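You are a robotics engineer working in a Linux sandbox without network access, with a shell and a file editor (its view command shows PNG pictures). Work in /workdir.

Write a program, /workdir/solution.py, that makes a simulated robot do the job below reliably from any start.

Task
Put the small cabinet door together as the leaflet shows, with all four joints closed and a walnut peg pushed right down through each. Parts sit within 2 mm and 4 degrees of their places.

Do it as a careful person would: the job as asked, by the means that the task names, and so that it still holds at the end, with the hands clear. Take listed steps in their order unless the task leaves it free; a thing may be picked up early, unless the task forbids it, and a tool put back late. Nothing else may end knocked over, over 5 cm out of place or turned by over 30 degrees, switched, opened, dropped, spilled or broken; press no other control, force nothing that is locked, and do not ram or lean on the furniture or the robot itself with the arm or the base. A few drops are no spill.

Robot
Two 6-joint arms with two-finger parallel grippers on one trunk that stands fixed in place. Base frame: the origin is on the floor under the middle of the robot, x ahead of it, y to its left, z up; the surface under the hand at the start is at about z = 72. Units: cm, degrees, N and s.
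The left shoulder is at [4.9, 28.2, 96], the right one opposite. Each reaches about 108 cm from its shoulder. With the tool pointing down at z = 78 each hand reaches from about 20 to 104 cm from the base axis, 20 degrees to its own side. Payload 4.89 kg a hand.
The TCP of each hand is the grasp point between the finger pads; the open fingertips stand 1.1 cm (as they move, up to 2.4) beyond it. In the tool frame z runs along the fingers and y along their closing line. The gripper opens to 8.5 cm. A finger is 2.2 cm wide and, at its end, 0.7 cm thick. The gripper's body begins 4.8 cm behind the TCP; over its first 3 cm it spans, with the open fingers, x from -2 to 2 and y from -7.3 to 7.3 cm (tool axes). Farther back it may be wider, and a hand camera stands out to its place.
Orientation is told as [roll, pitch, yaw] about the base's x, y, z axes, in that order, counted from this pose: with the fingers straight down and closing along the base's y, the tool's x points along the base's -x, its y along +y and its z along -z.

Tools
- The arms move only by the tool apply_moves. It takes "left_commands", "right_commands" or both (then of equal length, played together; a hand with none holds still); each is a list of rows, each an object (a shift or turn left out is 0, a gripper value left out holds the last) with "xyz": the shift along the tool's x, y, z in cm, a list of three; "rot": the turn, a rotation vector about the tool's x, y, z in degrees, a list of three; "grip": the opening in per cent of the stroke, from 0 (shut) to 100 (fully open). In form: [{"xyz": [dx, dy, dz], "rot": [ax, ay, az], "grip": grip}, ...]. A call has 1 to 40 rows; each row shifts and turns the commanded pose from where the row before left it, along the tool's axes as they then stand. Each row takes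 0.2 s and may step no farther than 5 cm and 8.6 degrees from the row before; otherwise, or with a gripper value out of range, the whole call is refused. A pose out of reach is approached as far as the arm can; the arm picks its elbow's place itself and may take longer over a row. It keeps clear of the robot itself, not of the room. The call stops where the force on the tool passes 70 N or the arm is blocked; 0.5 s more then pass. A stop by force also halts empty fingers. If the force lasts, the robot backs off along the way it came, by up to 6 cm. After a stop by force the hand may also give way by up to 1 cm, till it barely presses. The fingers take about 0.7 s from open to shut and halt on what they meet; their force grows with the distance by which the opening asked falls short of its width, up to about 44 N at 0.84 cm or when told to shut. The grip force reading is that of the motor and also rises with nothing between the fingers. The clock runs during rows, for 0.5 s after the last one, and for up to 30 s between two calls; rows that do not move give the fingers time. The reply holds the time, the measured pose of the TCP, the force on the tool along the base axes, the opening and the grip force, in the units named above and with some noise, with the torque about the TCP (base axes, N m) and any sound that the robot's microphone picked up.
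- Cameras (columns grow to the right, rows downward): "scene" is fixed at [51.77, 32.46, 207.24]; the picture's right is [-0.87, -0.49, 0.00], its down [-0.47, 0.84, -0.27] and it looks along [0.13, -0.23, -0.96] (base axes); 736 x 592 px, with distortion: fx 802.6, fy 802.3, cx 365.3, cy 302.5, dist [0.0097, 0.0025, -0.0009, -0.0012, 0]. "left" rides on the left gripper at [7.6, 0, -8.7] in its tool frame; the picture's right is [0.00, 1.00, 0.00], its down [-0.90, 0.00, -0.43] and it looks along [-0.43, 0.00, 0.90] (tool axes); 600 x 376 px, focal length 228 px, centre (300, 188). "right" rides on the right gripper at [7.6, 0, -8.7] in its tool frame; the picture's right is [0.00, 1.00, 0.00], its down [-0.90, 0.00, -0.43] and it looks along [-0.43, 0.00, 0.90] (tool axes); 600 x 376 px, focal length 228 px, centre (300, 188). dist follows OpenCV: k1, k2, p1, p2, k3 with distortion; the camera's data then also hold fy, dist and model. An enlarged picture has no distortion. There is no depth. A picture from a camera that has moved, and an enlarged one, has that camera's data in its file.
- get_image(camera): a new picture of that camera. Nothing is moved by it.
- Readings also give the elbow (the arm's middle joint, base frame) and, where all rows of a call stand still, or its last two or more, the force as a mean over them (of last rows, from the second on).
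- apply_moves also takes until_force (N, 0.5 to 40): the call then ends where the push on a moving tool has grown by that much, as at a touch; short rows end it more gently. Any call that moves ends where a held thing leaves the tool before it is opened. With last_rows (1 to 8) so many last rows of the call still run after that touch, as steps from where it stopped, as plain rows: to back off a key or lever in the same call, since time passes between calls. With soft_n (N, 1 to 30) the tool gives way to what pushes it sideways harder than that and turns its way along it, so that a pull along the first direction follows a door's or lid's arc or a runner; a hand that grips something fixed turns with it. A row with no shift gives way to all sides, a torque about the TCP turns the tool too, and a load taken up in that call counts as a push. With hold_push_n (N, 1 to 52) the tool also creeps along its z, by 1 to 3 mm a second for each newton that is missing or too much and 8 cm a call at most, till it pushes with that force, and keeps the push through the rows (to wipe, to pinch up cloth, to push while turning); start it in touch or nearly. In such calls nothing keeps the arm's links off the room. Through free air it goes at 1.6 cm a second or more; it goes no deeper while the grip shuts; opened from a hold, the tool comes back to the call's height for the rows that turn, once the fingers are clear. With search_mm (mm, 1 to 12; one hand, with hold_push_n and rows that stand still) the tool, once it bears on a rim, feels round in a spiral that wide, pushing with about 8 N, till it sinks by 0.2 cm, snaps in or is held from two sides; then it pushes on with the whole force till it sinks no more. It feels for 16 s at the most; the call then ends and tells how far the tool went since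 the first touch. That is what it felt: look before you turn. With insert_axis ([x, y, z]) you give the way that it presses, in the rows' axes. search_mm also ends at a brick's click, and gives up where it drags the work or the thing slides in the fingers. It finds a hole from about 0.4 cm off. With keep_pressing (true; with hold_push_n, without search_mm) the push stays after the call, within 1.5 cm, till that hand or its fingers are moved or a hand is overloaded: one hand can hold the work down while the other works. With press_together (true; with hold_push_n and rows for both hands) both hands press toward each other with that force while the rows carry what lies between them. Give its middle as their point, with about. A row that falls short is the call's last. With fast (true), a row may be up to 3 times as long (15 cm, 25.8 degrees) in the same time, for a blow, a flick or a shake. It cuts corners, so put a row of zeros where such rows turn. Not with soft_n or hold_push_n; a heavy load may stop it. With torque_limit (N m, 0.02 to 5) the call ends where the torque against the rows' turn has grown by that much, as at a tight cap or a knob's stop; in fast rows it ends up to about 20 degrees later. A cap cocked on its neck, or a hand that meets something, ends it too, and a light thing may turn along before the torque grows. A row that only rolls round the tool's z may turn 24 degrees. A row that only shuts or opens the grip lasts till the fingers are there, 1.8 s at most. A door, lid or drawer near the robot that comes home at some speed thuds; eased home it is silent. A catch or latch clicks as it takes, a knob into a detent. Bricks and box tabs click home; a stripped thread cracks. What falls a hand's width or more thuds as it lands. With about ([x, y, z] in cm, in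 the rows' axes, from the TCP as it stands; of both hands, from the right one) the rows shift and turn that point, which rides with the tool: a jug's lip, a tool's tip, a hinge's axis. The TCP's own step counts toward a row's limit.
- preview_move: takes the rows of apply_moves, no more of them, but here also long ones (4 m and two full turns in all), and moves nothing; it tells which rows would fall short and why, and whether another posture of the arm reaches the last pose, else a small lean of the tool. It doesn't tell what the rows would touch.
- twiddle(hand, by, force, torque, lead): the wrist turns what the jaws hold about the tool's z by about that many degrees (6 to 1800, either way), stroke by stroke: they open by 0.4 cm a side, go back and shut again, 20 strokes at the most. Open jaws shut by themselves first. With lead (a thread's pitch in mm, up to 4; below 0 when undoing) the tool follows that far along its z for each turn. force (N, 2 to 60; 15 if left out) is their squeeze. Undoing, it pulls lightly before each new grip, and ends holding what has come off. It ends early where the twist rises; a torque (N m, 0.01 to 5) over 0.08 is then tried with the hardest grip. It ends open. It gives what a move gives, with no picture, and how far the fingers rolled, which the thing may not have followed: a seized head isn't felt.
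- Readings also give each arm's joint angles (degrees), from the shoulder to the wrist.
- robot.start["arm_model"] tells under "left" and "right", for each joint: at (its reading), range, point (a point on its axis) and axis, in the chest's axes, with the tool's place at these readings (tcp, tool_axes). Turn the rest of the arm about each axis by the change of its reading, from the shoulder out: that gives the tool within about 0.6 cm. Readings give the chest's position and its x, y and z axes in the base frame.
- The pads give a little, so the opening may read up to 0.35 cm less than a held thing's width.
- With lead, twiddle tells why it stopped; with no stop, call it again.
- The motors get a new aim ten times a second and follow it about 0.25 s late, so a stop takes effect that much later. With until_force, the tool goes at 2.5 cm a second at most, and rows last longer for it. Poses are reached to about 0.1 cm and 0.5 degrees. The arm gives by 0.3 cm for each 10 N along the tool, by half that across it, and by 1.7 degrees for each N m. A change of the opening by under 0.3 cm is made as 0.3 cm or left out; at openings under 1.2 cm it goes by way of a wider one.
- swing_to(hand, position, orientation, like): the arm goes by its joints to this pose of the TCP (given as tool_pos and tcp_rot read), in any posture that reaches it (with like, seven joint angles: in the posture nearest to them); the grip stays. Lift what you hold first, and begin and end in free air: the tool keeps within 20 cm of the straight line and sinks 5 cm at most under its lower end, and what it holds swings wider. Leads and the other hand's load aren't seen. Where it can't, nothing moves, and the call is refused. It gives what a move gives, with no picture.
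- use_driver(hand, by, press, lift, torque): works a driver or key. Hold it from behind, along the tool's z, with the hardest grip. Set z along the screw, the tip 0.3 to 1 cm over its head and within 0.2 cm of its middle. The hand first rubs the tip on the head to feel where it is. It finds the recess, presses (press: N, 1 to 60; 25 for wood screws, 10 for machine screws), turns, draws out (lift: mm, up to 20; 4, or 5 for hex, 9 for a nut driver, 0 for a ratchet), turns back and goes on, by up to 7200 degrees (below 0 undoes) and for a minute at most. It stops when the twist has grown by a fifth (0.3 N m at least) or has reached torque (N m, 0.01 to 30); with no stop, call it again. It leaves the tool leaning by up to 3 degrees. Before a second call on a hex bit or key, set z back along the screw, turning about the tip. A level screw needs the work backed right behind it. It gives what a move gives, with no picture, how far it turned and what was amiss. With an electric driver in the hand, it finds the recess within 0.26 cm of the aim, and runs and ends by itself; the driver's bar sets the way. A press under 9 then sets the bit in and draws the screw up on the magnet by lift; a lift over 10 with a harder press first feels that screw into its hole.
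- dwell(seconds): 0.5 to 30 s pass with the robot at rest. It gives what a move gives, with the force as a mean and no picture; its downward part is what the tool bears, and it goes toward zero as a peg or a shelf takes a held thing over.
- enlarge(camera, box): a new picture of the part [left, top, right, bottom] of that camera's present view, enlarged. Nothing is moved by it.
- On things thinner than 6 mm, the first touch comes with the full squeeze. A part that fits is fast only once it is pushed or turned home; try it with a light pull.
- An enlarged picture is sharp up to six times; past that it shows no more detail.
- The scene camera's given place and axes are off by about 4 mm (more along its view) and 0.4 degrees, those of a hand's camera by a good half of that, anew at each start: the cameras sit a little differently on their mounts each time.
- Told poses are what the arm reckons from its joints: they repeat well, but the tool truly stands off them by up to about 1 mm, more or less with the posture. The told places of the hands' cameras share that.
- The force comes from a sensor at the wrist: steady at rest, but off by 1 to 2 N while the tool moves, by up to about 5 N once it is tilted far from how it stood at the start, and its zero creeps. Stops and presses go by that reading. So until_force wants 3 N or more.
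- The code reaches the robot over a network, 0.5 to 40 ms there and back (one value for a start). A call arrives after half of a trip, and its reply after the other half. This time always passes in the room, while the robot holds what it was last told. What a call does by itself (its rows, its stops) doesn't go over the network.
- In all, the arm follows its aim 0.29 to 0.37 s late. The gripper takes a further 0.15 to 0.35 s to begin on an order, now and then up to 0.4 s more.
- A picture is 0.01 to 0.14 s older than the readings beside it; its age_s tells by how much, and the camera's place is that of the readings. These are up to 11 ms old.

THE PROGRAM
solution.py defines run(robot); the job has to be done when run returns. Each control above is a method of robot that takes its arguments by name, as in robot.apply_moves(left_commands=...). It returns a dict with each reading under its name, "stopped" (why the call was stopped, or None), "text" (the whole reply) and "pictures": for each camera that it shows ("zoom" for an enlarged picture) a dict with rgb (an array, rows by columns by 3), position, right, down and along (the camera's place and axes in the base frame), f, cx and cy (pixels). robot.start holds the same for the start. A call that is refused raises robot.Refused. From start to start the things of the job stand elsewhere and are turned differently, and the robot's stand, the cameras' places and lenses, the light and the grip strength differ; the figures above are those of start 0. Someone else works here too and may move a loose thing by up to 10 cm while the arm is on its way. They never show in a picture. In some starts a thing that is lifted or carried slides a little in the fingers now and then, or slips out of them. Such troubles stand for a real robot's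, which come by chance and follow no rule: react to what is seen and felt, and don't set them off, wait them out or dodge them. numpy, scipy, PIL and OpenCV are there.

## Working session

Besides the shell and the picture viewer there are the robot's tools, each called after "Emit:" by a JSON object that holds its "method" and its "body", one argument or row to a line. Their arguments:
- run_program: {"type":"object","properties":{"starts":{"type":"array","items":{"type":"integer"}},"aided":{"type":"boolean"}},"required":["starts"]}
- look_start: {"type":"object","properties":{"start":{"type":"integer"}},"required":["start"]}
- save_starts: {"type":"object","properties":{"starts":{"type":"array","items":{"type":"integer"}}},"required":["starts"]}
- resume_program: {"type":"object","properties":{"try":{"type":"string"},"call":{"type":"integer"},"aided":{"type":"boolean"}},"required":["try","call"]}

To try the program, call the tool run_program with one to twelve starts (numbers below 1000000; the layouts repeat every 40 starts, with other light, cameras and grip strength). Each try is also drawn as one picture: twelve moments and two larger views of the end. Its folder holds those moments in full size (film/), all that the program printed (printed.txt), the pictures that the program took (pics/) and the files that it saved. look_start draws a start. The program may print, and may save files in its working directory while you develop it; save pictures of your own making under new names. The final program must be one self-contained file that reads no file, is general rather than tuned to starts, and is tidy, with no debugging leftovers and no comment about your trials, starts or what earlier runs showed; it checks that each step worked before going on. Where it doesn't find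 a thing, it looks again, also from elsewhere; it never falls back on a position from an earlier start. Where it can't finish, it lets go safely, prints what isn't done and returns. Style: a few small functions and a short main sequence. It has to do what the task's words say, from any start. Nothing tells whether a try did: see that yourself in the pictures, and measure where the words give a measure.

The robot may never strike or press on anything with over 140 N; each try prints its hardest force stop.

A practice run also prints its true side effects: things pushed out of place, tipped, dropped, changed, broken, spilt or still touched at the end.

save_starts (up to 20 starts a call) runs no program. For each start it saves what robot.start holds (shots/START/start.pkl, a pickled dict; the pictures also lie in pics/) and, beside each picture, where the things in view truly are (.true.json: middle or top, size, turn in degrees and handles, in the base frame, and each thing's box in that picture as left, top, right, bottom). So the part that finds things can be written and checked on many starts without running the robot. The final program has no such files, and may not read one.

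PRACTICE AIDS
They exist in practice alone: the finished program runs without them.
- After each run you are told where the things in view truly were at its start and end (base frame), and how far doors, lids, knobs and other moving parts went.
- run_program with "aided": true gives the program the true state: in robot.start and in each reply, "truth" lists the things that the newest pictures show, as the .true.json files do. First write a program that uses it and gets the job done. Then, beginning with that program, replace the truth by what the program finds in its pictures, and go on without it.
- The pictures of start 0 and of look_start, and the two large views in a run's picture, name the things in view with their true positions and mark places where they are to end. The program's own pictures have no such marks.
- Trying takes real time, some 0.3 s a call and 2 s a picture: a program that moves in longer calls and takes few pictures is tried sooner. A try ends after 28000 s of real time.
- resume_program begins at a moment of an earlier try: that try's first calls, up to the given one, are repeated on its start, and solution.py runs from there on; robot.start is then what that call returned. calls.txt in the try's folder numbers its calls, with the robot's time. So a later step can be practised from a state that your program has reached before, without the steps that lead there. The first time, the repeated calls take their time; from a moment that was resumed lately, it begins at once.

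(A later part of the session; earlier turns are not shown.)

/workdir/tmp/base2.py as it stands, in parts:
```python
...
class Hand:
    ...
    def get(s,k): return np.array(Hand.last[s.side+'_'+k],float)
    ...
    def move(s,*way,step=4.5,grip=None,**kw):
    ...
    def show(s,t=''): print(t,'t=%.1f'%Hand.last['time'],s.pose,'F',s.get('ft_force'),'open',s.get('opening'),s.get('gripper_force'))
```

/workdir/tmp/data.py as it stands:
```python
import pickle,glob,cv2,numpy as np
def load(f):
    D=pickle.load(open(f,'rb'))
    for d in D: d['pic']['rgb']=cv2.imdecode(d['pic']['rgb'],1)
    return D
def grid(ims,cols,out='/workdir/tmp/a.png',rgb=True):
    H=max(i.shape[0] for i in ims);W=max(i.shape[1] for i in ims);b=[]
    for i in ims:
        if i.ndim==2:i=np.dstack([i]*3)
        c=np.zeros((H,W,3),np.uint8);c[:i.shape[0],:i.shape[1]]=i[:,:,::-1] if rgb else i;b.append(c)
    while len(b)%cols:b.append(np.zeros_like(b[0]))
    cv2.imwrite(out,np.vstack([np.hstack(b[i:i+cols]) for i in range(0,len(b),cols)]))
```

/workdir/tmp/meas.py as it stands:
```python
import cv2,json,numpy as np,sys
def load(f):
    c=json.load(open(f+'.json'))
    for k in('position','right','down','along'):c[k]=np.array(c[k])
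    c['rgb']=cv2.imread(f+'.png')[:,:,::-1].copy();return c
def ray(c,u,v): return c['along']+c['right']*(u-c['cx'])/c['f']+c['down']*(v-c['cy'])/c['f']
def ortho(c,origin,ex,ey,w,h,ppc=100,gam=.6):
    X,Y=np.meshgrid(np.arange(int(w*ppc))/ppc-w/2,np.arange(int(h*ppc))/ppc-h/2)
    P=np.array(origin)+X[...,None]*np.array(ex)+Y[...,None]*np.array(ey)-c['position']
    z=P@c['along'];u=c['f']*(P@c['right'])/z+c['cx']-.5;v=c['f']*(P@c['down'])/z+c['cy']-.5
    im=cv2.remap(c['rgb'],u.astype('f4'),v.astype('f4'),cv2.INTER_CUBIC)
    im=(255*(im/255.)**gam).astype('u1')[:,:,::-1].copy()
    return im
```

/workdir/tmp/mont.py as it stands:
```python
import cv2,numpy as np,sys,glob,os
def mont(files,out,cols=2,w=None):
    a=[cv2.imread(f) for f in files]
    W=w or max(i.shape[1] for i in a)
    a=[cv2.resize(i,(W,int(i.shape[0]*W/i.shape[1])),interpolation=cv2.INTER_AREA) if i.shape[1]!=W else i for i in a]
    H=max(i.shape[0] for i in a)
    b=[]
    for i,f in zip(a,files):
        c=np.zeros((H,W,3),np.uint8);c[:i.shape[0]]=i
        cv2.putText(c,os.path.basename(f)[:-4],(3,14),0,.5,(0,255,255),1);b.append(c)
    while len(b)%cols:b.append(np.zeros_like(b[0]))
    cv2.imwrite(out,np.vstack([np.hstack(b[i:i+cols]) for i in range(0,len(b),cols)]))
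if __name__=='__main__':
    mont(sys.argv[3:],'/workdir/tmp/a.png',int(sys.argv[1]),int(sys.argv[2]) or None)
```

Emit:
{"method": "run_program", "body": {
  "starts": [1,2,3,8,9,12,16,18,22,23,26,27],
  "aided": true
}}

```text
start 1: the program ran to its end; ended at 56 s after 48 calls; force stops 0; side effects: none; picture: runs/009_start1/film.png
truly, at the start (base frame, cm): door stile middle [77.8, 25.8, 72.9], turned 96.0 degrees; door rail middle [64.4, -1.4, 72.9], turned 160.0 degrees; door rail middle [87.1, 31.6, 72.9], turned 0.0 degrees; raised panel middle [64.1, 12.5, 72.9], turned -23.0 degrees; door stile middle [64.5, -17.5, 72.9], turned -147.0 degrees; walnut peg middle [82.6, -3.5, 73.6], turned 148.0 degrees; walnut peg middle [91.4, -21.4, 73.6], turned -113.0 degrees; walnut peg middle [86.1, -22.7, 73.6], turned -108.0 degrees; walnut peg middle [87.5, -31.2, 73.6], turned -48.0 degrees; peg block middle [81.0, -23.0, 72.9], turned -90.0 degrees
truly, at the end (base frame, cm): door stile middle [77.8, 25.8, 72.9], turned 96.0 degrees; door rail middle [64.4, -1.4, 72.9], turned 160.0 degrees; door rail middle [87.1, 31.6, 72.9], turned 0.0 degrees; raised panel middle [64.1, 12.5, 72.9], turned -23.0 degrees; door stile middle [64.5, -17.5, 72.9], turned -147.0 degrees; walnut peg middle [82.6, -3.5, 73.6], turned 148.0 degrees; walnut peg middle [91.4, -21.4, 73.6], turned -113.0 degrees; walnut peg middle [86.1, -22.7, 73.6], turned -108.0 degrees; walnut peg middle [87.5, -31.2, 73.6], turned -48.0 degrees

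start 2: the program ran to its end; ended at 52 s after 48 calls; force stops 0; side effects: none; picture: runs/009_start2/film.png
truly, at the start (base frame, cm): door stile middle [62.2, 21.5, 72.9], turned 141.0 degrees; door rail middle [87.5, 38.3, 72.9], turned -15.0 degrees; door rail middle [87.2, 16.1, 72.9], turned -8.0 degrees; raised panel middle [69.8, -6.9, 72.9], turned -121.0 degrees; door stile middle [59.5, -29.6, 72.9], turned -90.0 degrees; walnut peg middle [89.2, -22.4, 73.6], turned -128.0 degrees; walnut peg middle [64.0, -26.5, 73.6], turned 91.0 degrees; walnut peg middle [70.3, -30.8, 73.6], turned -78.0 degrees; walnut peg middle [81.1, -37.7, 73.6], turned 116.0 degrees; peg block middle [76.0, -28.0, 72.9], turned -90.0 degrees
truly, at the end (base frame, cm): door stile middle [62.2, 21.5, 72.9], turned 141.0 degrees; door rail middle [87.5, 38.3, 72.9], turned -15.0 degrees; door rail middle [87.2, 16.1, 72.9], turned -8.0 degrees; raised panel middle [69.8, -6.9, 72.9], turned -121.0 degrees; door stile middle [59.5, -29.6, 72.9], turned -90.0 degrees; walnut peg middle [89.2, -22.4, 73.6], turned -128.0 degrees; walnut peg middle [64.0, -26.5, 73.6], turned 91.0 degrees; walnut peg middle [70.3, -30.8, 73.6], turned -78.0 degrees; walnut peg middle [81.1, -37.7, 73.6], turned 116.0 degrees

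start 3: the program ran to its end; ended at 62 s after 50 calls; force stops 0; side effects: none; picture: runs/009_start3/film.png
truly, at the start (base frame, cm): door stile middle [82.9, -0.3, 72.9], turned -89.0 degrees; door rail middle [70.9, 0.6, 72.9], turned 98.0 degrees; door rail middle [71.6, 15.2, 72.9], turned -88.0 degrees; raised panel middle [99.3, 28.8, 72.9], turned 170.0 degrees; door stile middle [68.2, -38.1, 72.9], turned -70.0 degrees; walnut peg middle [73.0, -19.1, 73.6], turned 29.0 degrees; walnut peg middle [88.2, -18.0, 73.6], turned -50.0 degrees; walnut peg middle [86.3, -23.6, 73.6], turned 103.0 degrees; walnut peg middle [89.1, -30.9, 73.6], turned 28.0 degrees; peg block middle [81.0, -28.0, 72.9], turned -90.0 degrees
truly, at the end (base frame, cm): door stile middle [82.9, -0.3, 72.9], turned -89.0 degrees; door rail middle [70.9, 0.6, 72.9], turned 98.0 degrees; door rail middle [71.6, 15.2, 72.9], turned -88.0 degrees; raised panel middle [99.3, 28.8, 72.9], turned 170.0 degrees; door stile middle [68.2, -38.1, 72.9], turned -70.0 degrees; walnut peg middle [73.0, -19.1, 73.6], turned 29.0 degrees; walnut peg middle [88.2, -18.0, 73.6], turned -50.0 degrees; walnut peg middle [86.3, -23.6, 73.6], turned 103.0 degrees; walnut peg middle [89.1, -30.9, 73.6], turned 28.0 degrees

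start 8: the program ran to its end; ended at 58 s after 50 calls; force stops 0; side effects: none; picture: runs/009_start8/film.png
truly, at the start (base frame, cm): door stile middle [76.5, 18.8, 72.9], turned -89.0 degrees; door rail middle [60.7, 33.5, 72.9], turned -104.0 degrees; door rail middle [59.4, 18.9, 72.9], turned 1.0 degrees; raised panel middle [69.9, 55.5, 72.9], turned -46.0 degrees; door stile middle [68.9, 6.8, 72.9], turned 87.0 degrees; walnut peg middle [83.1, -5.2, 73.6], turned 163.0 degrees; walnut peg middle [88.3, 1.7, 73.6], turned -91.0 degrees; walnut peg middle [83.3, -8.9, 73.6], turned -31.0 degrees; walnut peg middle [86.7, -18.9, 73.6], turned 123.0 degrees; peg block middle [76.0, -8.0, 72.9], turned -90.0 degrees
truly, at the end (base frame, cm): door stile middle [76.5, 18.8, 72.9], turned -89.0 degrees; door rail middle [60.7, 33.5, 72.9], turned -104.0 degrees; door rail middle [59.4, 18.9, 72.9], turned 1.0 degrees; raised panel middle [69.9, 55.5, 72.9], turned -46.0 degrees; door stile middle [68.9, 6.8, 72.9], turned 87.0 degrees; walnut peg middle [83.1, -5.2, 73.6], turned 163.0 degrees; walnut peg middle [88.3, 1.7, 73.6], turned -91.0 degrees; walnut peg middle [83.3, -8.9, 73.6], turned -31.0 degrees; walnut peg middle [86.7, -18.9, 73.6], turned 123.0 degrees

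start 9: the program ran to its end; ended at 55 s after 44 calls; force stops 0; side effects: none; picture: runs/009_start9/film.png
truly, at the start (base frame, cm): door stile middle [83.8, 18.0, 72.9], turned -177.0 degrees; door rail middle [98.0, 28.2, 72.9], turned -5.0 degrees; door rail middle [70.7, 38.0, 72.9], turned 44.0 degrees; raised panel middle [78.2, 5.0, 72.9], turned -151.0 degrees; door stile middle [76.7, -14.9, 72.9], turned 8.0 degrees; walnut peg middle [95.8, -28.3, 73.6], turned -146.0 degrees; walnut peg middle [80.3, -24.2, 73.6], turned 126.0 degrees; walnut peg middle [92.6, -29.4, 73.6], turned 86.0 degrees; walnut peg middle [72.1, -43.8, 73.6], turned 54.0 degrees
truly, at the end (base frame, cm): door stile middle [83.8, 18.0, 72.9], turned -177.0 degrees; door rail middle [98.0, 28.2, 72.9], turned -5.0 degrees; door rail middle [70.7, 38.0, 72.9], turned 44.0 degrees; raised panel middle [78.2, 5.0, 72.9], turned -151.0 degrees; door stile middle [76.7, -14.9, 72.9], turned 8.0 degrees; walnut peg middle [95.8, -28.3, 73.6], turned -146.0 degrees; walnut peg middle [80.3, -24.2, 73.6], turned 126.0 degrees; walnut peg middle [92.6, -29.4, 73.6], turned 86.0 degrees; walnut peg middle [72.1, -43.8, 73.6], turned 54.0 degrees

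start 12: the program ran to its end; ended at 53 s after 46 calls; force stops 0; side effects: none; picture: runs/009_start12/film.png
truly, at the start (base frame, cm): door stile middle [64.4, 17.5, 72.9], turned -174.0 degrees; door rail middle [84.3, 36.5, 72.9], turned 85.0 degrees; door rail middle [78.9, 29.1, 72.9], turned -134.0 degrees; raised panel middle [102.1, 23.0, 72.9], turned -49.0 degrees; door stile middle [44.5, -7.9, 72.9], turned 66.0 degrees; walnut peg middle [77.8, 13.1, 73.6], turned -110.0 degrees; walnut peg middle [83.9, -5.6, 73.6], turned 72.0 degrees; walnut peg middle [74.8, -5.8, 73.6], turned -39.0 degrees; walnut peg middle [69.5, -13.9, 73.6], turned -162.0 degrees; peg block middle [62.2, -9.9, 72.9], turned -135.0 degrees
truly, at the end (base frame, cm): door stile middle [64.4, 17.5, 72.9], turned -174.0 degrees; door rail middle [84.3, 36.5, 72.9], turned 85.0 degrees; door rail middle [78.9, 29.1, 72.9], turned -134.0 degrees; raised panel middle [102.1, 23.0, 72.9], turned -49.0 degrees; door stile middle [44.5, -7.9, 72.9], turned 66.0 degrees; walnut peg middle [77.8, 13.1, 73.6], turned -110.0 degrees; walnut peg middle [83.9, -5.6, 73.6], turned 72.0 degrees; walnut peg middle [74.8, -5.8, 73.6], turned -39.0 degrees; walnut peg middle [69.5, -13.9, 73.6], turned -162.0 degrees
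   STOP stopped in row 4 (right hand): the arm was blocked (forearm on something outside); the commanded pose is now the measured one

start 16: the program ran to its end; ended at 55 s after 50 calls; force stops 0; side effects: none; picture: runs/009_start16/film.png
truly, at the start (base frame, cm): door stile middle [86.5, 19.0, 72.9], turned -73.0 degrees; door rail middle [66.1, 10.0, 72.9], turned 165.0 degrees; door rail middle [59.9, 31.1, 72.9], turned 22.0 degrees; raised panel middle [61.8, 49.8, 72.9], turned 159.0 degrees; door stile middle [62.3, -19.8, 72.9], turned -92.0 degrees; walnut peg middle [74.0, 0.2, 73.6], turned 85.0 degrees; walnut peg middle [70.5, -7.3, 73.6], turned 161.0 degrees; walnut peg middle [57.1, -8.3, 73.6], turned -13.0 degrees; walnut peg middle [76.6, -29.9, 73.6], turned -154.0 degrees; peg block middle [76.0, -18.0, 72.9], turned -90.0 degrees
truly, at the end (base frame, cm): door stile middle [86.5, 19.0, 72.9], turned -73.0 degrees; door rail middle [66.1, 10.0, 72.9], turned 165.0 degrees; door rail middle [59.9, 31.1, 72.9], turned 22.0 degrees; raised panel middle [61.8, 49.8, 72.9], turned 159.0 degrees; door stile middle [62.3, -19.8, 72.9], turned -92.0 degrees; walnut peg middle [74.0, 0.2, 73.6], turned 85.0 degrees; walnut peg middle [70.5, -7.3, 73.6], turned 161.0 degrees; walnut peg middle [57.1, -8.3, 73.6], turned -13.0 degrees; walnut peg middle [76.6, -29.9, 73.6], turned -154.0 degrees

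start 18: the program ran to its end; ended at 53 s after 46 calls; force stops 0; side effects: none; picture: runs/009_start18/film.png
truly, at the start (base frame, cm): door stile middle [66.3, 22.0, 72.9], turned -1.0 degrees; door rail middle [92.9, 29.4, 72.9], turned 38.0 degrees; door rail middle [82.9, 14.9, 72.9], turned -152.0 degrees; raised panel middle [103.7, 48.5, 72.9], turned -51.0 degrees; door stile middle [59.2, 8.6, 72.9], turned 128.0 degrees; walnut peg middle [77.3, 9.5, 73.6], turned 173.0 degrees; walnut peg middle [58.8, -4.1, 73.6], turned -5.0 degrees; walnut peg middle [77.1, -12.9, 73.6], turned -173.0 degrees; walnut peg middle [76.5, -22.2, 73.6], turned 49.0 degrees; peg block middle [62.2, -9.9, 72.9], turned -135.0 degrees
truly, at the end (base frame, cm): door stile middle [66.3, 22.0, 72.9], turned -1.0 degrees; door rail middle [92.9, 29.4, 72.9], turned 38.0 degrees; door rail middle [82.9, 14.9, 72.9], turned -152.0 degrees; raised panel middle [103.7, 48.5, 72.9], turned -51.0 degrees; door stile middle [59.2, 8.6, 72.9], turned 128.0 degrees; walnut peg middle [77.3, 9.5, 73.6], turned 173.0 degrees; walnut peg middle [58.8, -4.1, 73.6], turned -5.0 degrees; walnut peg middle [77.1, -12.9, 73.6], turned -173.0 degrees; walnut peg middle [76.5, -22.2, 73.6], turned 49.0 degrees
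   STOP stopped in row 4 (right hand): the arm was blocked; the commanded pose is now the measured one

start 22: the program ran to its end; ended at 60 s after 48 calls; force stops 0; side effects: none; picture: runs/009_start22/film.png
truly, at the start (base frame, cm): door stile middle [77.5, 7.1, 72.9], turned -56.0 degrees; door rail middle [89.1, 30.9, 72.9], turned -129.0 degrees; door rail middle [87.2, 20.0, 72.9], turned -111.0 degrees; raised panel middle [109.5, 19.9, 72.9], turned 55.0 degrees; door stile middle [55.0, -7.5, 72.9], turned 16.0 degrees; walnut peg middle [70.4, -1.8, 73.6], turned 82.0 degrees; walnut peg middle [78.3, -22.5, 73.6], turned 37.0 degrees; walnut peg middle [69.9, -24.4, 73.6], turned 50.0 degrees; walnut peg middle [74.8, -25.9, 73.6], turned -21.0 degrees; peg block middle [69.3, -17.0, 72.9], turned -135.0 degrees
truly, at the end (base frame, cm): door stile middle [77.5, 7.1, 72.9], turned -56.0 degrees; door rail middle [89.1, 30.9, 72.9], turned -129.0 degrees; door rail middle [87.2, 20.0, 72.9], turned -111.0 degrees; raised panel middle [109.5, 19.9, 72.9], turned 55.0 degrees; door stile middle [55.0, -7.5, 72.9], turned 16.0 degrees; walnut peg middle [70.4, -1.8, 73.6], turned 82.0 degrees; walnut peg middle [78.3, -22.5, 73.6], turned 37.0 degrees; walnut peg middle [69.9, -24.4, 73.6], turned 50.0 degrees; walnut peg middle [74.8, -25.9, 73.6], turned -21.0 degrees

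start 23: the program ran to its end; ended at 58 s after 46 calls; force stops 0; side effects: none; picture: runs/009_start23/film.png
truly, at the start (base frame, cm): door stile middle [73.1, -2.4, 72.9], turned -5.0 degrees; door rail middle [67.9, 28.4, 72.9], turned 65.0 degrees; door rail middle [82.6, 20.8, 72.9], turned -92.0 degrees; raised panel middle [82.8, 37.1, 72.9], turned -46.0 degrees; door stile middle [70.3, -22.0, 72.9], turned 116.0 degrees; walnut peg middle [85.6, -10.7, 73.6], turned 148.0 degrees; walnut peg middle [90.6, -24.6, 73.6], turned -65.0 degrees; walnut peg middle [83.6, -25.7, 74.4], turned -101.0 degrees; walnut peg middle [96.7, -35.2, 73.6], turned 132.0 degrees; peg block middle [84.0, -23.7, 72.9], turned -101.0 degrees
truly, at the end (base frame, cm): door stile middle [73.1, -2.4, 72.9], turned -5.0 degrees; door rail middle [67.9, 28.4, 72.9], turned 65.0 degrees; door rail middle [82.6, 20.8, 72.9], turned -92.0 degrees; raised panel middle [82.8, 37.1, 72.9], turned -46.0 degrees; door stile middle [70.3, -22.0, 72.9], turned 116.0 degrees; walnut peg middle [85.6, -10.7, 73.6], turned 148.0 degrees; walnut peg middle [90.6, -24.6, 73.6], turned -65.0 degrees; walnut peg middle [83.6, -25.7, 74.4], turned -101.0 degrees; walnut peg middle [96.7, -35.2, 73.6], turned 132.0 degrees

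start 26: the program ran to its end; ended at 55 s after 46 calls; force stops 0; side effects: none; picture: runs/009_start26/film.png
truly, at the start (base frame, cm): door stile middle [81.6, 24.3, 72.9], turned 33.0 degrees; door rail middle [64.0, 16.0, 72.9], turned 39.0 degrees; door rail middle [65.8, 46.9, 72.9], turned 51.0 degrees; raised panel middle [86.0, 53.0, 72.9], turned 132.0 degrees; door stile middle [69.5, -4.8, 72.9], turned 137.0 degrees; walnut peg middle [95.7, -9.7, 73.6], turned -2.0 degrees; walnut peg middle [91.1, -20.5, 73.6], turned 67.0 degrees; walnut peg middle [106.0, -16.7, 73.6], turned 134.0 degrees; walnut peg middle [92.3, -15.9, 73.6], turned -24.0 degrees; peg block middle [86.0, -18.0, 72.9], turned -90.0 degrees
truly, at the end (base frame, cm): door stile middle [81.6, 24.3, 72.9], turned 33.0 degrees; door rail middle [64.0, 16.0, 72.9], turned 39.0 degrees; door rail middle [65.8, 46.9, 72.9], turned 51.0 degrees; raised panel middle [86.0, 53.0, 72.9], turned 132.0 degrees; door stile middle [69.5, -4.8, 72.9], turned 137.0 degrees; walnut peg middle [95.7, -9.7, 73.6], turned -2.0 degrees; walnut peg middle [91.1, -20.5, 73.6], turned 67.0 degrees; walnut peg middle [106.0, -16.7, 73.6], turned 134.0 degrees; walnut peg middle [92.3, -15.9, 73.6], turned -24.0 degrees

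start 27: the program ran to its end; ended at 53 s after 48 calls; force stops 0; side effects: none; picture: runs/009_start27/film.png
truly, at the start (base frame, cm): door stile middle [95.8, 12.1, 72.9], turned 93.0 degrees; door rail middle [71.8, 7.9, 72.9], turned -15.0 degrees; door rail middle [78.1, 25.2, 72.9], turned -9.0 degrees; raised panel middle [67.9, 43.4, 72.9], turned 107.0 degrees; door stile middle [69.2, -5.8, 72.9], turned 25.0 degrees; walnut peg middle [73.7, -18.4, 73.6], turned 4.0 degrees; walnut peg middle [84.7, -12.1, 73.6], turned -42.0 degrees; walnut peg middle [88.6, -25.3, 73.6], turned -43.0 degrees; walnut peg middle [86.9, -29.0, 73.6], turned -93.0 degrees; peg block middle [81.0, -23.0, 72.9], turned -90.0 degrees
truly, at the end (base frame, cm): door stile middle [95.8, 12.1, 72.9], turned 93.0 degrees; door rail middle [71.8, 7.9, 72.9], turned -15.0 degrees; door rail middle [78.1, 25.2, 72.9], turned -9.0 degrees; raised panel middle [67.9, 43.4, 72.9], turned 107.0 degrees; door stile middle [69.2, -5.8, 72.9], turned 25.0 degrees; walnut peg middle [73.7, -18.4, 73.6], turned 4.0 degrees; walnut peg middle [84.7, -12.1, 73.6], turned -42.0 degrees; walnut peg middle [88.6, -25.3, 73.6], turned -43.0 degrees; walnut peg middle [86.9, -29.0, 73.6], turned -93.0 degrees
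```

```bash
cd /workdir; python3 - <<'E'
import sys; sys.path.insert(0,'/workdir/tmp')
from data import *
for s in (12,18,17,22):
    D=load(f'/workdir/runs/009_start{s}/data.pkl') if s!=17 else load('/workdir/runs/008_start17/data.pkl')
    print(s,[d['pose'].round(0).tolist() for d in D if d['tag']=='survey'])
    print({tuple(o['centre'])+(o['yaw'],) for d in D for o in d['truth'] if 'leaf' in o['name']})
for f in sorted(glob.glob('/workdir/runs/00[89]*/data.pkl')):
    D=pickle.load(open(f,'rb')); print(f[14:26],{tuple(o['centre'])+(o['yaw'],) for d in D for o in d['truth'] if 'leaf' in o['name'] or 'block' in o['name']})
E
ls runs/009_start12/film; head -12 runs/009_start12/calls.txt
```

```text
12 [[58.0, 17.0, 110.0, 0.0, -0.0, 0.0], [78.0, 17.0, 110.0, 0.0, -15.0, -0.0], [76.0, 42.0, 110.0, -1.0, -10.0, -0.0], [58.0, -17.0, 110.0, 0.0, 0.0, 0.0], [78.0, -17.0, 110.0, 0.0, -15.0, 0.0], [77.0, -23.0, 110.0, 0.0, -14.0, 0.0]]
{(98.5, -15.7, 85.3, -139.0)}
18 [[58.0, 17.0, 110.0, 0.0, 0.0, -0.0], [78.0, 17.0, 110.0, 0.0, -15.0, 0.0], [76.0, 42.0, 110.0, -0.0, -10.0, -0.0], [58.0, -17.0, 110.0, 0.0, 0.0, -0.0], [78.0, -17.0, 110.0, 0.0, -15.0, -0.0], [77.0, -24.0, 110.0, 0.0, -14.0, 0.0]]
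{(102.7, -9.1, 85.3, -128.0)}
17 [[58.0, 20.0, 108.0, 0.0, 0.0, 0.0], [78.0, 20.0, 106.0, -0.0, -12.0, 0.0], [58.0, -20.0, 108.0, 0.0, 0.0, -0.0], [78.0, -20.0, 106.0, -0.0, -12.0, -0.0]]
{(114.6, 1.7, 85.3, -137.0)}
22 [[58.0, 17.0, 110.0, 0.0, 0.0, -0.0], [78.0, 17.0, 110.0, -0.0, -15.0, 0.0], [76.0, 42.0, 110.0, -0.0, -10.0, -0.0], [58.0, -17.0, 110.0, 0.0, 0.0, 0.0], [78.0, -17.0, 110.0, -0.0, -15.0, 0.0], [76.0, -42.0, 110.0, -0.0, -10.0, -0.0]]
{(116.8, -7.6, 85.3, -133.0)}
008_start0/d {(62.2, -17.0, 72.9, -135.0), (98.5, -21.1, 85.3, -135.0)}
008_start10/ {(111.2, -1.0, 85.3, -88.0), (78.9, -33.7, 72.9, -77.0)}
008_start17/ {(114.6, 1.7, 85.3, -137.0), (69.3, -9.9, 72.9, -135.0)}
008_start21/ {(108.8, 0.6, 85.3, -85.0), (78.8, -27.3, 72.9, -96.0)}
008_start5/d {(106.6, 8.0, 85.3, -90.0), (73.9, -27.9, 72.9, -98.0)}
008_start7/d {(81.0, -23.0, 72.9, -90.0), (110.5, 14.7, 85.3, -96.0)}
009_start1/d {(81.0, -23.0, 72.9, -90.0), (110.2, 5.2, 85.3, -94.0)}
009_start12/ {(98.5, -15.7, 85.3, -139.0), (62.2, -9.9, 72.9, -135.0)}
009_start16/ {(104.5, 10.3, 85.3, -90.0), (76.0, -18.0, 72.9, -90.0)}
009_start18/ {(102.7, -9.1, 85.3, -128.0), (62.2, -9.9, 72.9, -135.0)}
009_start2/d {(104.8, -12.0, 85.3, -84.0), (76.0, -28.0, 72.9, -90.0)}
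009_start22/ {(69.3, -17.0, 72.9, -135.0), (116.8, -7.6, 85.3, -133.0)}
009_start23/ {(109.1, 9.2, 85.3, -101.0), (84.0, -23.7, 72.9, -101.0)}
009_start26/ {(86.0, -18.0, 72.9, -90.0), (109.9, 15.4, 85.3, -94.0)}
009_start27/ {(81.0, -23.0, 72.9, -90.0), (110.9, 5.4, 85.3, -90.0)}
009_start3/d {(105.9, -9.3, 85.3, -77.0), (81.0, -28.0, 72.9, -90.0)}
009_start8/d {(76.0, -8.0, 72.9, -90.0), (101.6, 8.5, 85.3, -89.0)}
009_start9/d {(110.7, -4.1, 85.3, -94.0), (86.0, -33.0, 72.9, -90.0)}
00_0s.png
01_6s.png
02_12s.png
03_17s.png
04_24s.png
05_31s.png
06_31s.png
07_36s.png
08_42s.png
09_48s.png
10_53s.png
11_53s.png
1 1.4 s apply_moves
2 2.9 s apply_moves
3 2.9 s enlarge
4 2.9 s enlarge
5 4.5 s apply_moves
6 4.5 s enlarge
7 6.4 s apply_moves
8 6.4 s enlarge
9 8.8 s apply_moves
10 8.8 s enlarge
11 8.8 s enlarge
12 10.4 s apply_moves
```

View /workdir/runs/009_start12/film.png

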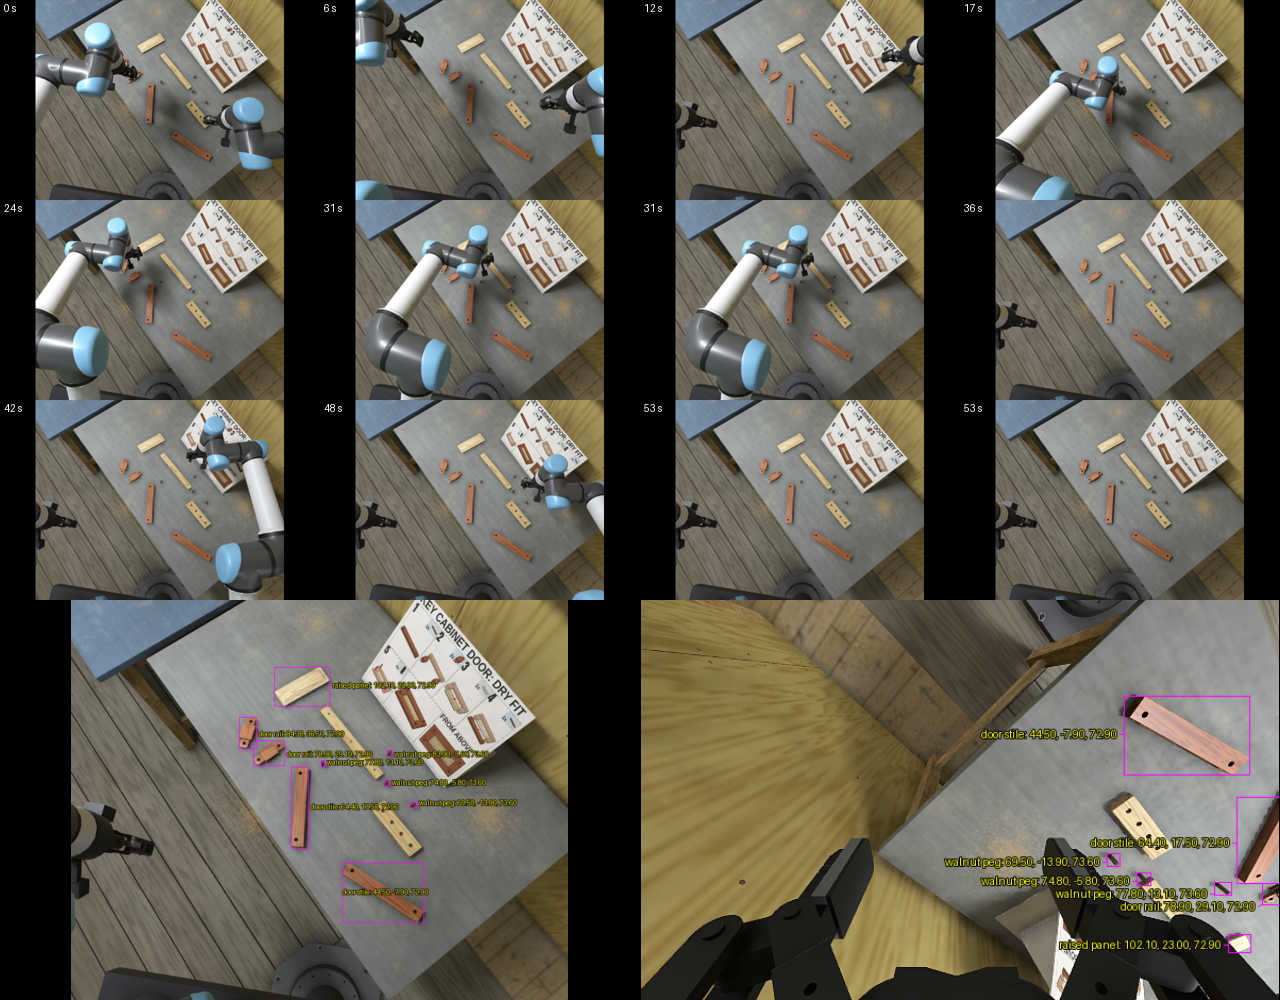

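```bash
cd /workdir; cp solution.py tmp/collect.py; cat tmp/base2.py > solution.py; cat >> solution.py <<'E'
def run(robot):
    R=Hand(robot,'right');L=Hand(robot,'left')
    R.move([45,-40,100,0,0,0])
    for p in ([65,30,112,0,-80,-45],[50,12,112,0,-80,-45],[60,20,130,0,-70,-45],[70,30,112,0,-80,-90]):
        L.move(p); robot.get_image(camera='left'); L.show()
E
```

```text
(no output)
```

Emit:
{"method": "run_program", "body": {
  "starts": [12]
}}

```text
start 12: the program ran to its end; ended at 11 s after 9 calls; force stops 0; side effects: none; picture: runs/010_start12/film.png
truly, at the start (base frame, cm): door stile middle [64.4, 17.5, 72.9], turned -174.0 degrees; door rail middle [84.3, 36.5, 72.9], turned 85.0 degrees; door rail middle [78.9, 29.1, 72.9], turned -134.0 degrees; raised panel middle [102.1, 23.0, 72.9], turned -49.0 degrees; door stile middle [44.5, -7.9, 72.9], turned 66.0 degrees; walnut peg middle [77.8, 13.1, 73.6], turned -110.0 degrees; walnut peg middle [83.9, -5.6, 73.6], turned 72.0 degrees; walnut peg middle [74.8, -5.8, 73.6], turned -39.0 degrees; walnut peg middle [69.5, -13.9, 73.6], turned -162.0 degrees; peg block middle [62.2, -9.9, 72.9], turned -135.0 degrees
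truly, at the end (base frame, cm): door stile middle [64.4, 17.5, 72.9], turned -174.0 degrees; door rail middle [84.3, 36.5, 72.9], turned 85.0 degrees; door rail middle [78.9, 29.1, 72.9], turned -134.0 degrees; raised panel middle [102.1, 23.0, 72.9], turned -49.0 degrees; door stile middle [44.5, -7.9, 72.9], turned 66.0 degrees; walnut peg middle [77.8, 13.1, 73.6], turned -110.0 degrees; walnut peg middle [83.9, -5.6, 73.6], turned 72.0 degrees; walnut peg middle [74.8, -5.8, 73.6], turned -39.0 degrees; walnut peg middle [69.5, -13.9, 73.6], turned -162.0 degrees; peg block middle [62.2, -9.9, 72.9], turned -135.0 degrees
 t=5.4 [ 64.99  30.03 112.01  -0.1  -79.7  -44.9 ] F [ 2.1 -0.4 -2.7] open 8.5 0.1
 t=7.5 [ 50.    12.03 112.     0.5  -80.4  -45.5 ] F [ 2.2 -0.3 -3.1] open 8.5 0.1
 t=9.1 [ 60.08  20.03 129.97  -0.8  -69.8  -44.3 ] F [ 1.6 -0.8 -2.9] open 8.5 0.1
 t=11.3 [ 70.    30.03 112.01   0.   -80.   -89.7 ] F [ 2.3 -0.8 -3.8] open 8.5 0.1
```

```bash
cd /workdir; d=$(ls -d runs/*|tail -1); ls $d/pics; python3 tmp/mont.py 2 0 $(ls $d/pics/*left.png | grep -v 000_)
```

```text
000_left.json
000_left.png
000_right.json
000_right.png
000_scene.json
000_scene.png
004_left.json
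004_left.png
006_left.json
006_left.png
008_left.json
008_left.png
011_left.json
011_left.png
```

View /workdir/tmp/a.png

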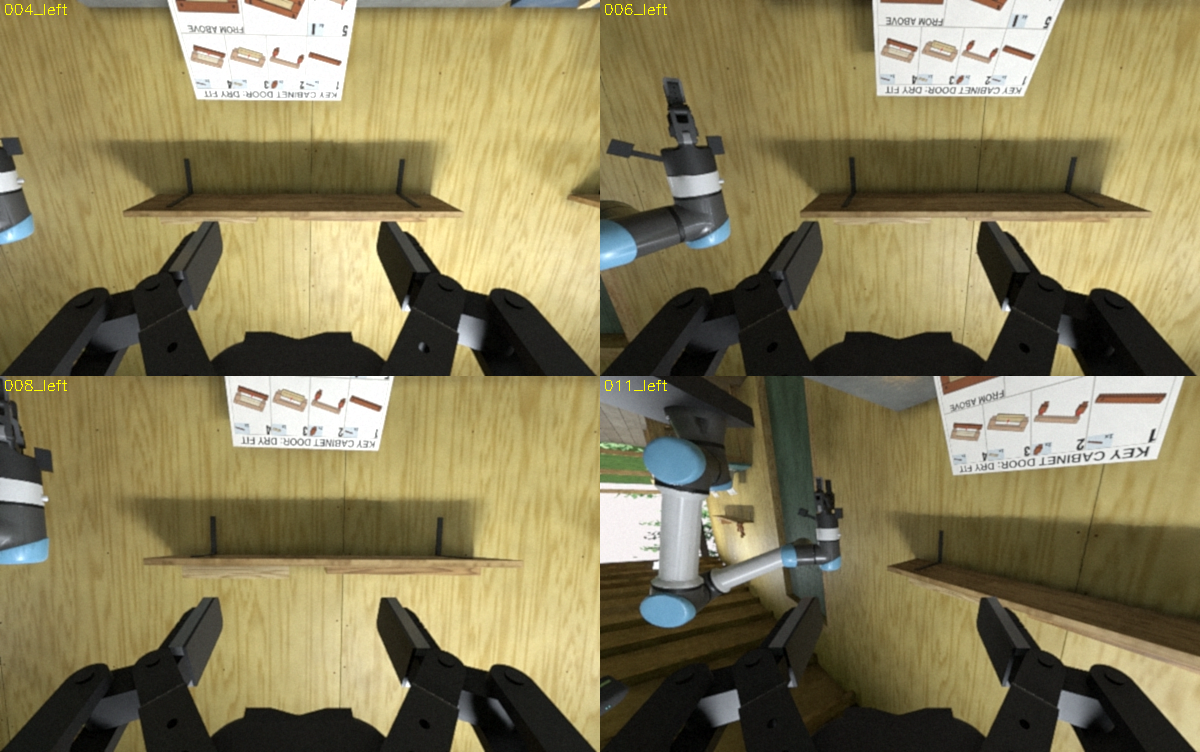

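```bash
cd /workdir; python3 - <<'E'
import sys; sys.path.insert(0,'/workdir/tmp')
from meas import *
d='/workdir/runs/010_start12/pics/'
C=[load(d+n) for n in('004_left','006_left','008_left','011_left')]
def tri(obs):
    A=np.zeros((3,3));b=np.zeros(3)
    for i,u,v in obs:
        r=ray(C[i],u,v);r/=np.linalg.norm(r);M=np.eye(3)-np.outer(r,r);A+=M;b+=M@C[i]['position']
    P=np.linalg.solve(A,b); n=np.array([.7071,-.7071]);t=np.array([.7071,.7071])
    print(P.round(1),'depth',(P[:2]@n).round(1),'along',(P[:2]@t).round(1))
tri([(0,124,211),(1,201,212),(2,144,184),(3,288,190)])
tri([(0,463,211),(1,551,211),(2,522,186)])
tri([(0,187,159),(1,252,157),(2,213,140),(3,341,155)])
tri([(0,402,159),(1,474,157),(2,440,141)])
tri([(0,196,99),(1,277,95),(2,233,71),(3,354,98)])
tri([(0,341,100),(1,425,96),(2,379,74),(3,559,83)])
print(np.array([62.2,-9.9])@[.7071,-.7071],np.array([62.2,-9.9])@[.7071,.7071])
E
```

```text
[ 65.9 -44.1 130.6] depth 77.8 along 15.4
[137.2  26.5 130.6] depth 78.3 along 115.8
[ 86.1 -47.  117.4] depth 94.1 along 27.7
[139.2   6.1 117.3] depth 94.2 along 102.8
[ 86.7 -34.1  98.7] depth 85.4 along 37.2
[117.6  -5.3  98.9] depth 86.9 along 79.4
50.98191 36.98133
```

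```bash
cd /workdir; cat > tmp/stats.py <<'E'
import sys; sys.path.insert(0,'/workdir/tmp')
from data import *
def lab(rgb):
    g=np.log(cv2.GaussianBlur(rgb.astype('f4'),(0,0),.8)+6)
    c=np.dstack([g.mean(2),g[...,0]-g[...,1],g[...,1]-g[...,2]])
    m=(abs(c[...,1])<.15)&(abs(c[...,2]-.05)<.2)&(c[...,0]>np.log(45))
    ref=np.median(c[m],0); return c-ref,ref
def proj(c,P):
    d=np.atleast_2d(P)-c['position']; z=d@c['along']
    return np.c_[c['f']*(d@c['right'])/z+c['cx'],c['f']*(d@c['down'])/z+c['cy']]
S={};refs=[]
rng=np.random.default_rng(0)
for f in sorted(glob.glob('/workdir/runs/00[89]*/data.pkl')):
    for d in load(f):
        if d['tag']=='fingers':continue
        c,ref=lab(d['pic']['rgb']);refs.append(ref)
        S.setdefault('all',[]).append(c[::23,::23].reshape(-1,3))
        for o in d['truth']:
            a=np.radians(o['yaw']);n=o['name']
            if 'leaf' in n: 
                q=np.c_[rng.uniform(-19,19,20),np.full(20,-9.3),np.full(20,-12.7)]
            elif 'walnut' in n:
                if d['tag']=='survey':continue
                q=np.c_[np.zeros((6,2)),np.linspace(-.8,1.5,6)]
            else: q=np.c_[rng.uniform(-1,1,20)*{'door rail':1.4,'peg block':7}.get(n,7),rng.uniform(-1,1,20)*1.1+(1.2 if 0 else 0),np.full(20,.9)]
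            P=np.c_[q[:,0]*np.cos(a)-q[:,1]*np.sin(a),q[:,0]*np.sin(a)+q[:,1]*np.cos(a),q[:,2]]+o['centre']
            uv=proj(d['pic'],P).astype(int);ok=(uv[:,0]>=0)&(uv[:,0]<c.shape[1])&(uv[:,1]>=0)&(uv[:,1]<c.shape[0])
            S.setdefault(n,[]).append(c[uv[ok,1],uv[ok,0]])
np.set_printoptions(precision=2,suppress=True)
print('ref',np.percentile(refs,[0,5,50,95,100],axis=0).T)
im=np.full((700,1400,3),255,'u1')
col={'all':(170,170,170),'door stile':(255,0,0),'door rail':(255,120,0),'raised panel':(0,180,0),'peg block':(0,200,200),'walnut peg':(0,0,0),'cabinet door leaflet':(0,0,255)}
for n,v in S.items():
    v=np.vstack(v);print(n,len(v),np.percentile(v,[1,10,50,90,99],axis=0).T.tolist().__repr__()[:0],np.percentile(v,[1,10,50,90,99],axis=0).T.ravel())
    for p in v[rng.permutation(len(v))[:30000 if n=='all' else 2500]]:
        cv2.circle(im,(int(150+p[1]*500),int(550-p[2]*500)),1,col[n],-1);cv2.circle(im,(int(850+p[1]*500),int(250-p[0]*200)),1,col[n],-1)
grid([im],1)
E
python3 tmp/stats.py
```

```text
ref [[ 4.15  4.37  4.63  4.91  5.13]
 [-0.1  -0.08 -0.01  0.04  0.09]
 [-0.04 -0.03  0.05  0.13  0.18]]
all 152847  [-1.19 -0.39 -0.01  0.22  0.56 -0.05 -0.01  0.    0.16  0.48 -0.08 -0.02
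  0.01  0.28  0.48]
door stile 2680  [-0.69 -0.42 -0.14  0.11  0.34  0.23  0.36  0.44  0.5   0.54  0.08  0.19
  0.35  0.45  0.53]
door rail 3303  [-0.64 -0.37 -0.09  0.12  0.39  0.24  0.36  0.43  0.48  0.53  0.13  0.25
  0.38  0.49  0.57]
raised panel 1126  [-0.22  0.13  0.4   0.56  0.69  0.04  0.08  0.1   0.13  0.15  0.11  0.16
  0.2   0.26  0.32]
peg block 1658  [-1.38 -0.33  0.28  0.42  0.51  0.09  0.12  0.14  0.2   0.29  0.17  0.25
  0.31  0.4   0.61]
cabinet door leaflet 513  [-0.98  0.01  0.37  0.56  0.72 -0.01  0.    0.01  0.03  0.04 -0.07 -0.04
 -0.01  0.01  0.03]
walnut peg 1332  [-1.22 -0.98 -0.58 -0.35  0.02  0.02  0.22  0.29  0.33  0.35 -0.    0.12
  0.2   0.26  0.36]Traceback (most recent call last):
  File "/workdir/tmp/stats.py", line 34, in <module>
    v=np.vstack(v);print(n,len(v),np.percentile(v,[1,10,50,90,99],axis=0).T.tolist().__repr__()[:0],np.percentile(v,[1,10,50,90,99],axis=0).T.ravel())
                                  ~~~~~~~~~~~~~^^^^^^^^^^^^^^^^^^^^^^^^^^
    return _quantile_unchecked(
        a, q, axis, out, overwrite_input, method, keepdims, weights)
    return _ureduce(a,
                    func=_quantile_ureduce_func,
    ...<5 lines>...
                    overwrite_input=overwrite_input,
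                    method=method)
    r = func(a, **kwargs)
    result = _quantile(arr,
                       quantiles=q,
    ...<2 lines>...
                       out=out,
                       weights=wgt)
    slices_having_nans = np.isnan(arr[-1, ...])
                                  ~~~^^^^^^^^^
IndexError: index -1 is out of bounds for axis 0 with size 0
```

View /workdir/tmp/a.png

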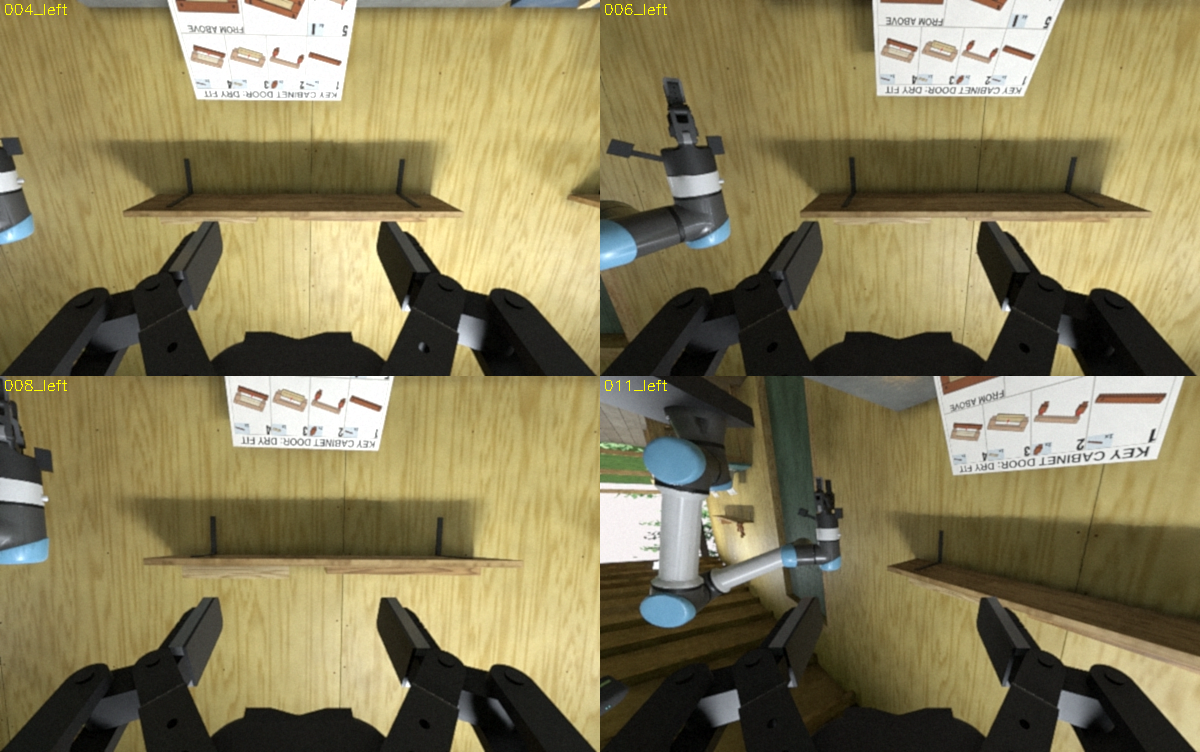

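```bash
cd /workdir; cat > tmp/mos.py <<'E'
import sys; sys.path.insert(0,'/workdir/tmp')
from data import *
def proj(c,P):
    d=P-c['position']; z=d@c['along']
    return (c['f']*(d@c['right'])/z+c['cx']-.5).astype('f4'),(c['f']*(d@c['down'])/z+c['cy']-.5).astype('f4')
ims=[];names=set()
for s in (1,2,3,8,9,12,16,18,22,26,27,23):
    D=load(f'/workdir/runs/009_start{s}/data.pkl')
    for d in D:
        for o in d['truth']:names.add(o['name'])
    X,Y=np.meshgrid(np.arange(135,25,-1/3),np.arange(80,-80,-1/3),indexing='ij')
    P=np.dstack([X,Y,X*0+72]);acc=0;w=0
    for d in D:
        if d['tag']!='survey':continue
        u,v=proj(d['pic'],P);m=(u>0)&(u<599)&(v>0)&(v<370)
        acc=acc+cv2.remap(d['pic']['rgb'],u,v,1)*m[...,None].astype('f4');w=w+m
    im=(acc/np.maximum(w,1)[...,None]).astype('u1')
    for x in range(40,135,20): im[int((135-x)*3),::4]=255
    for y in range(-60,80,20): im[::4,int((80-y)*3)]=255
    cv2.putText(im,str(s),(5,20),0,.7,(255,255,0),2)
    ims.append(im)
print(names);grid(ims,4)
E
python3 tmp/mos.py
```

```text
{'door rail', 'peg block', 'raised panel', 'door stile', 'walnut peg', 'cabinet door leaflet', 'long maple strip'}
```

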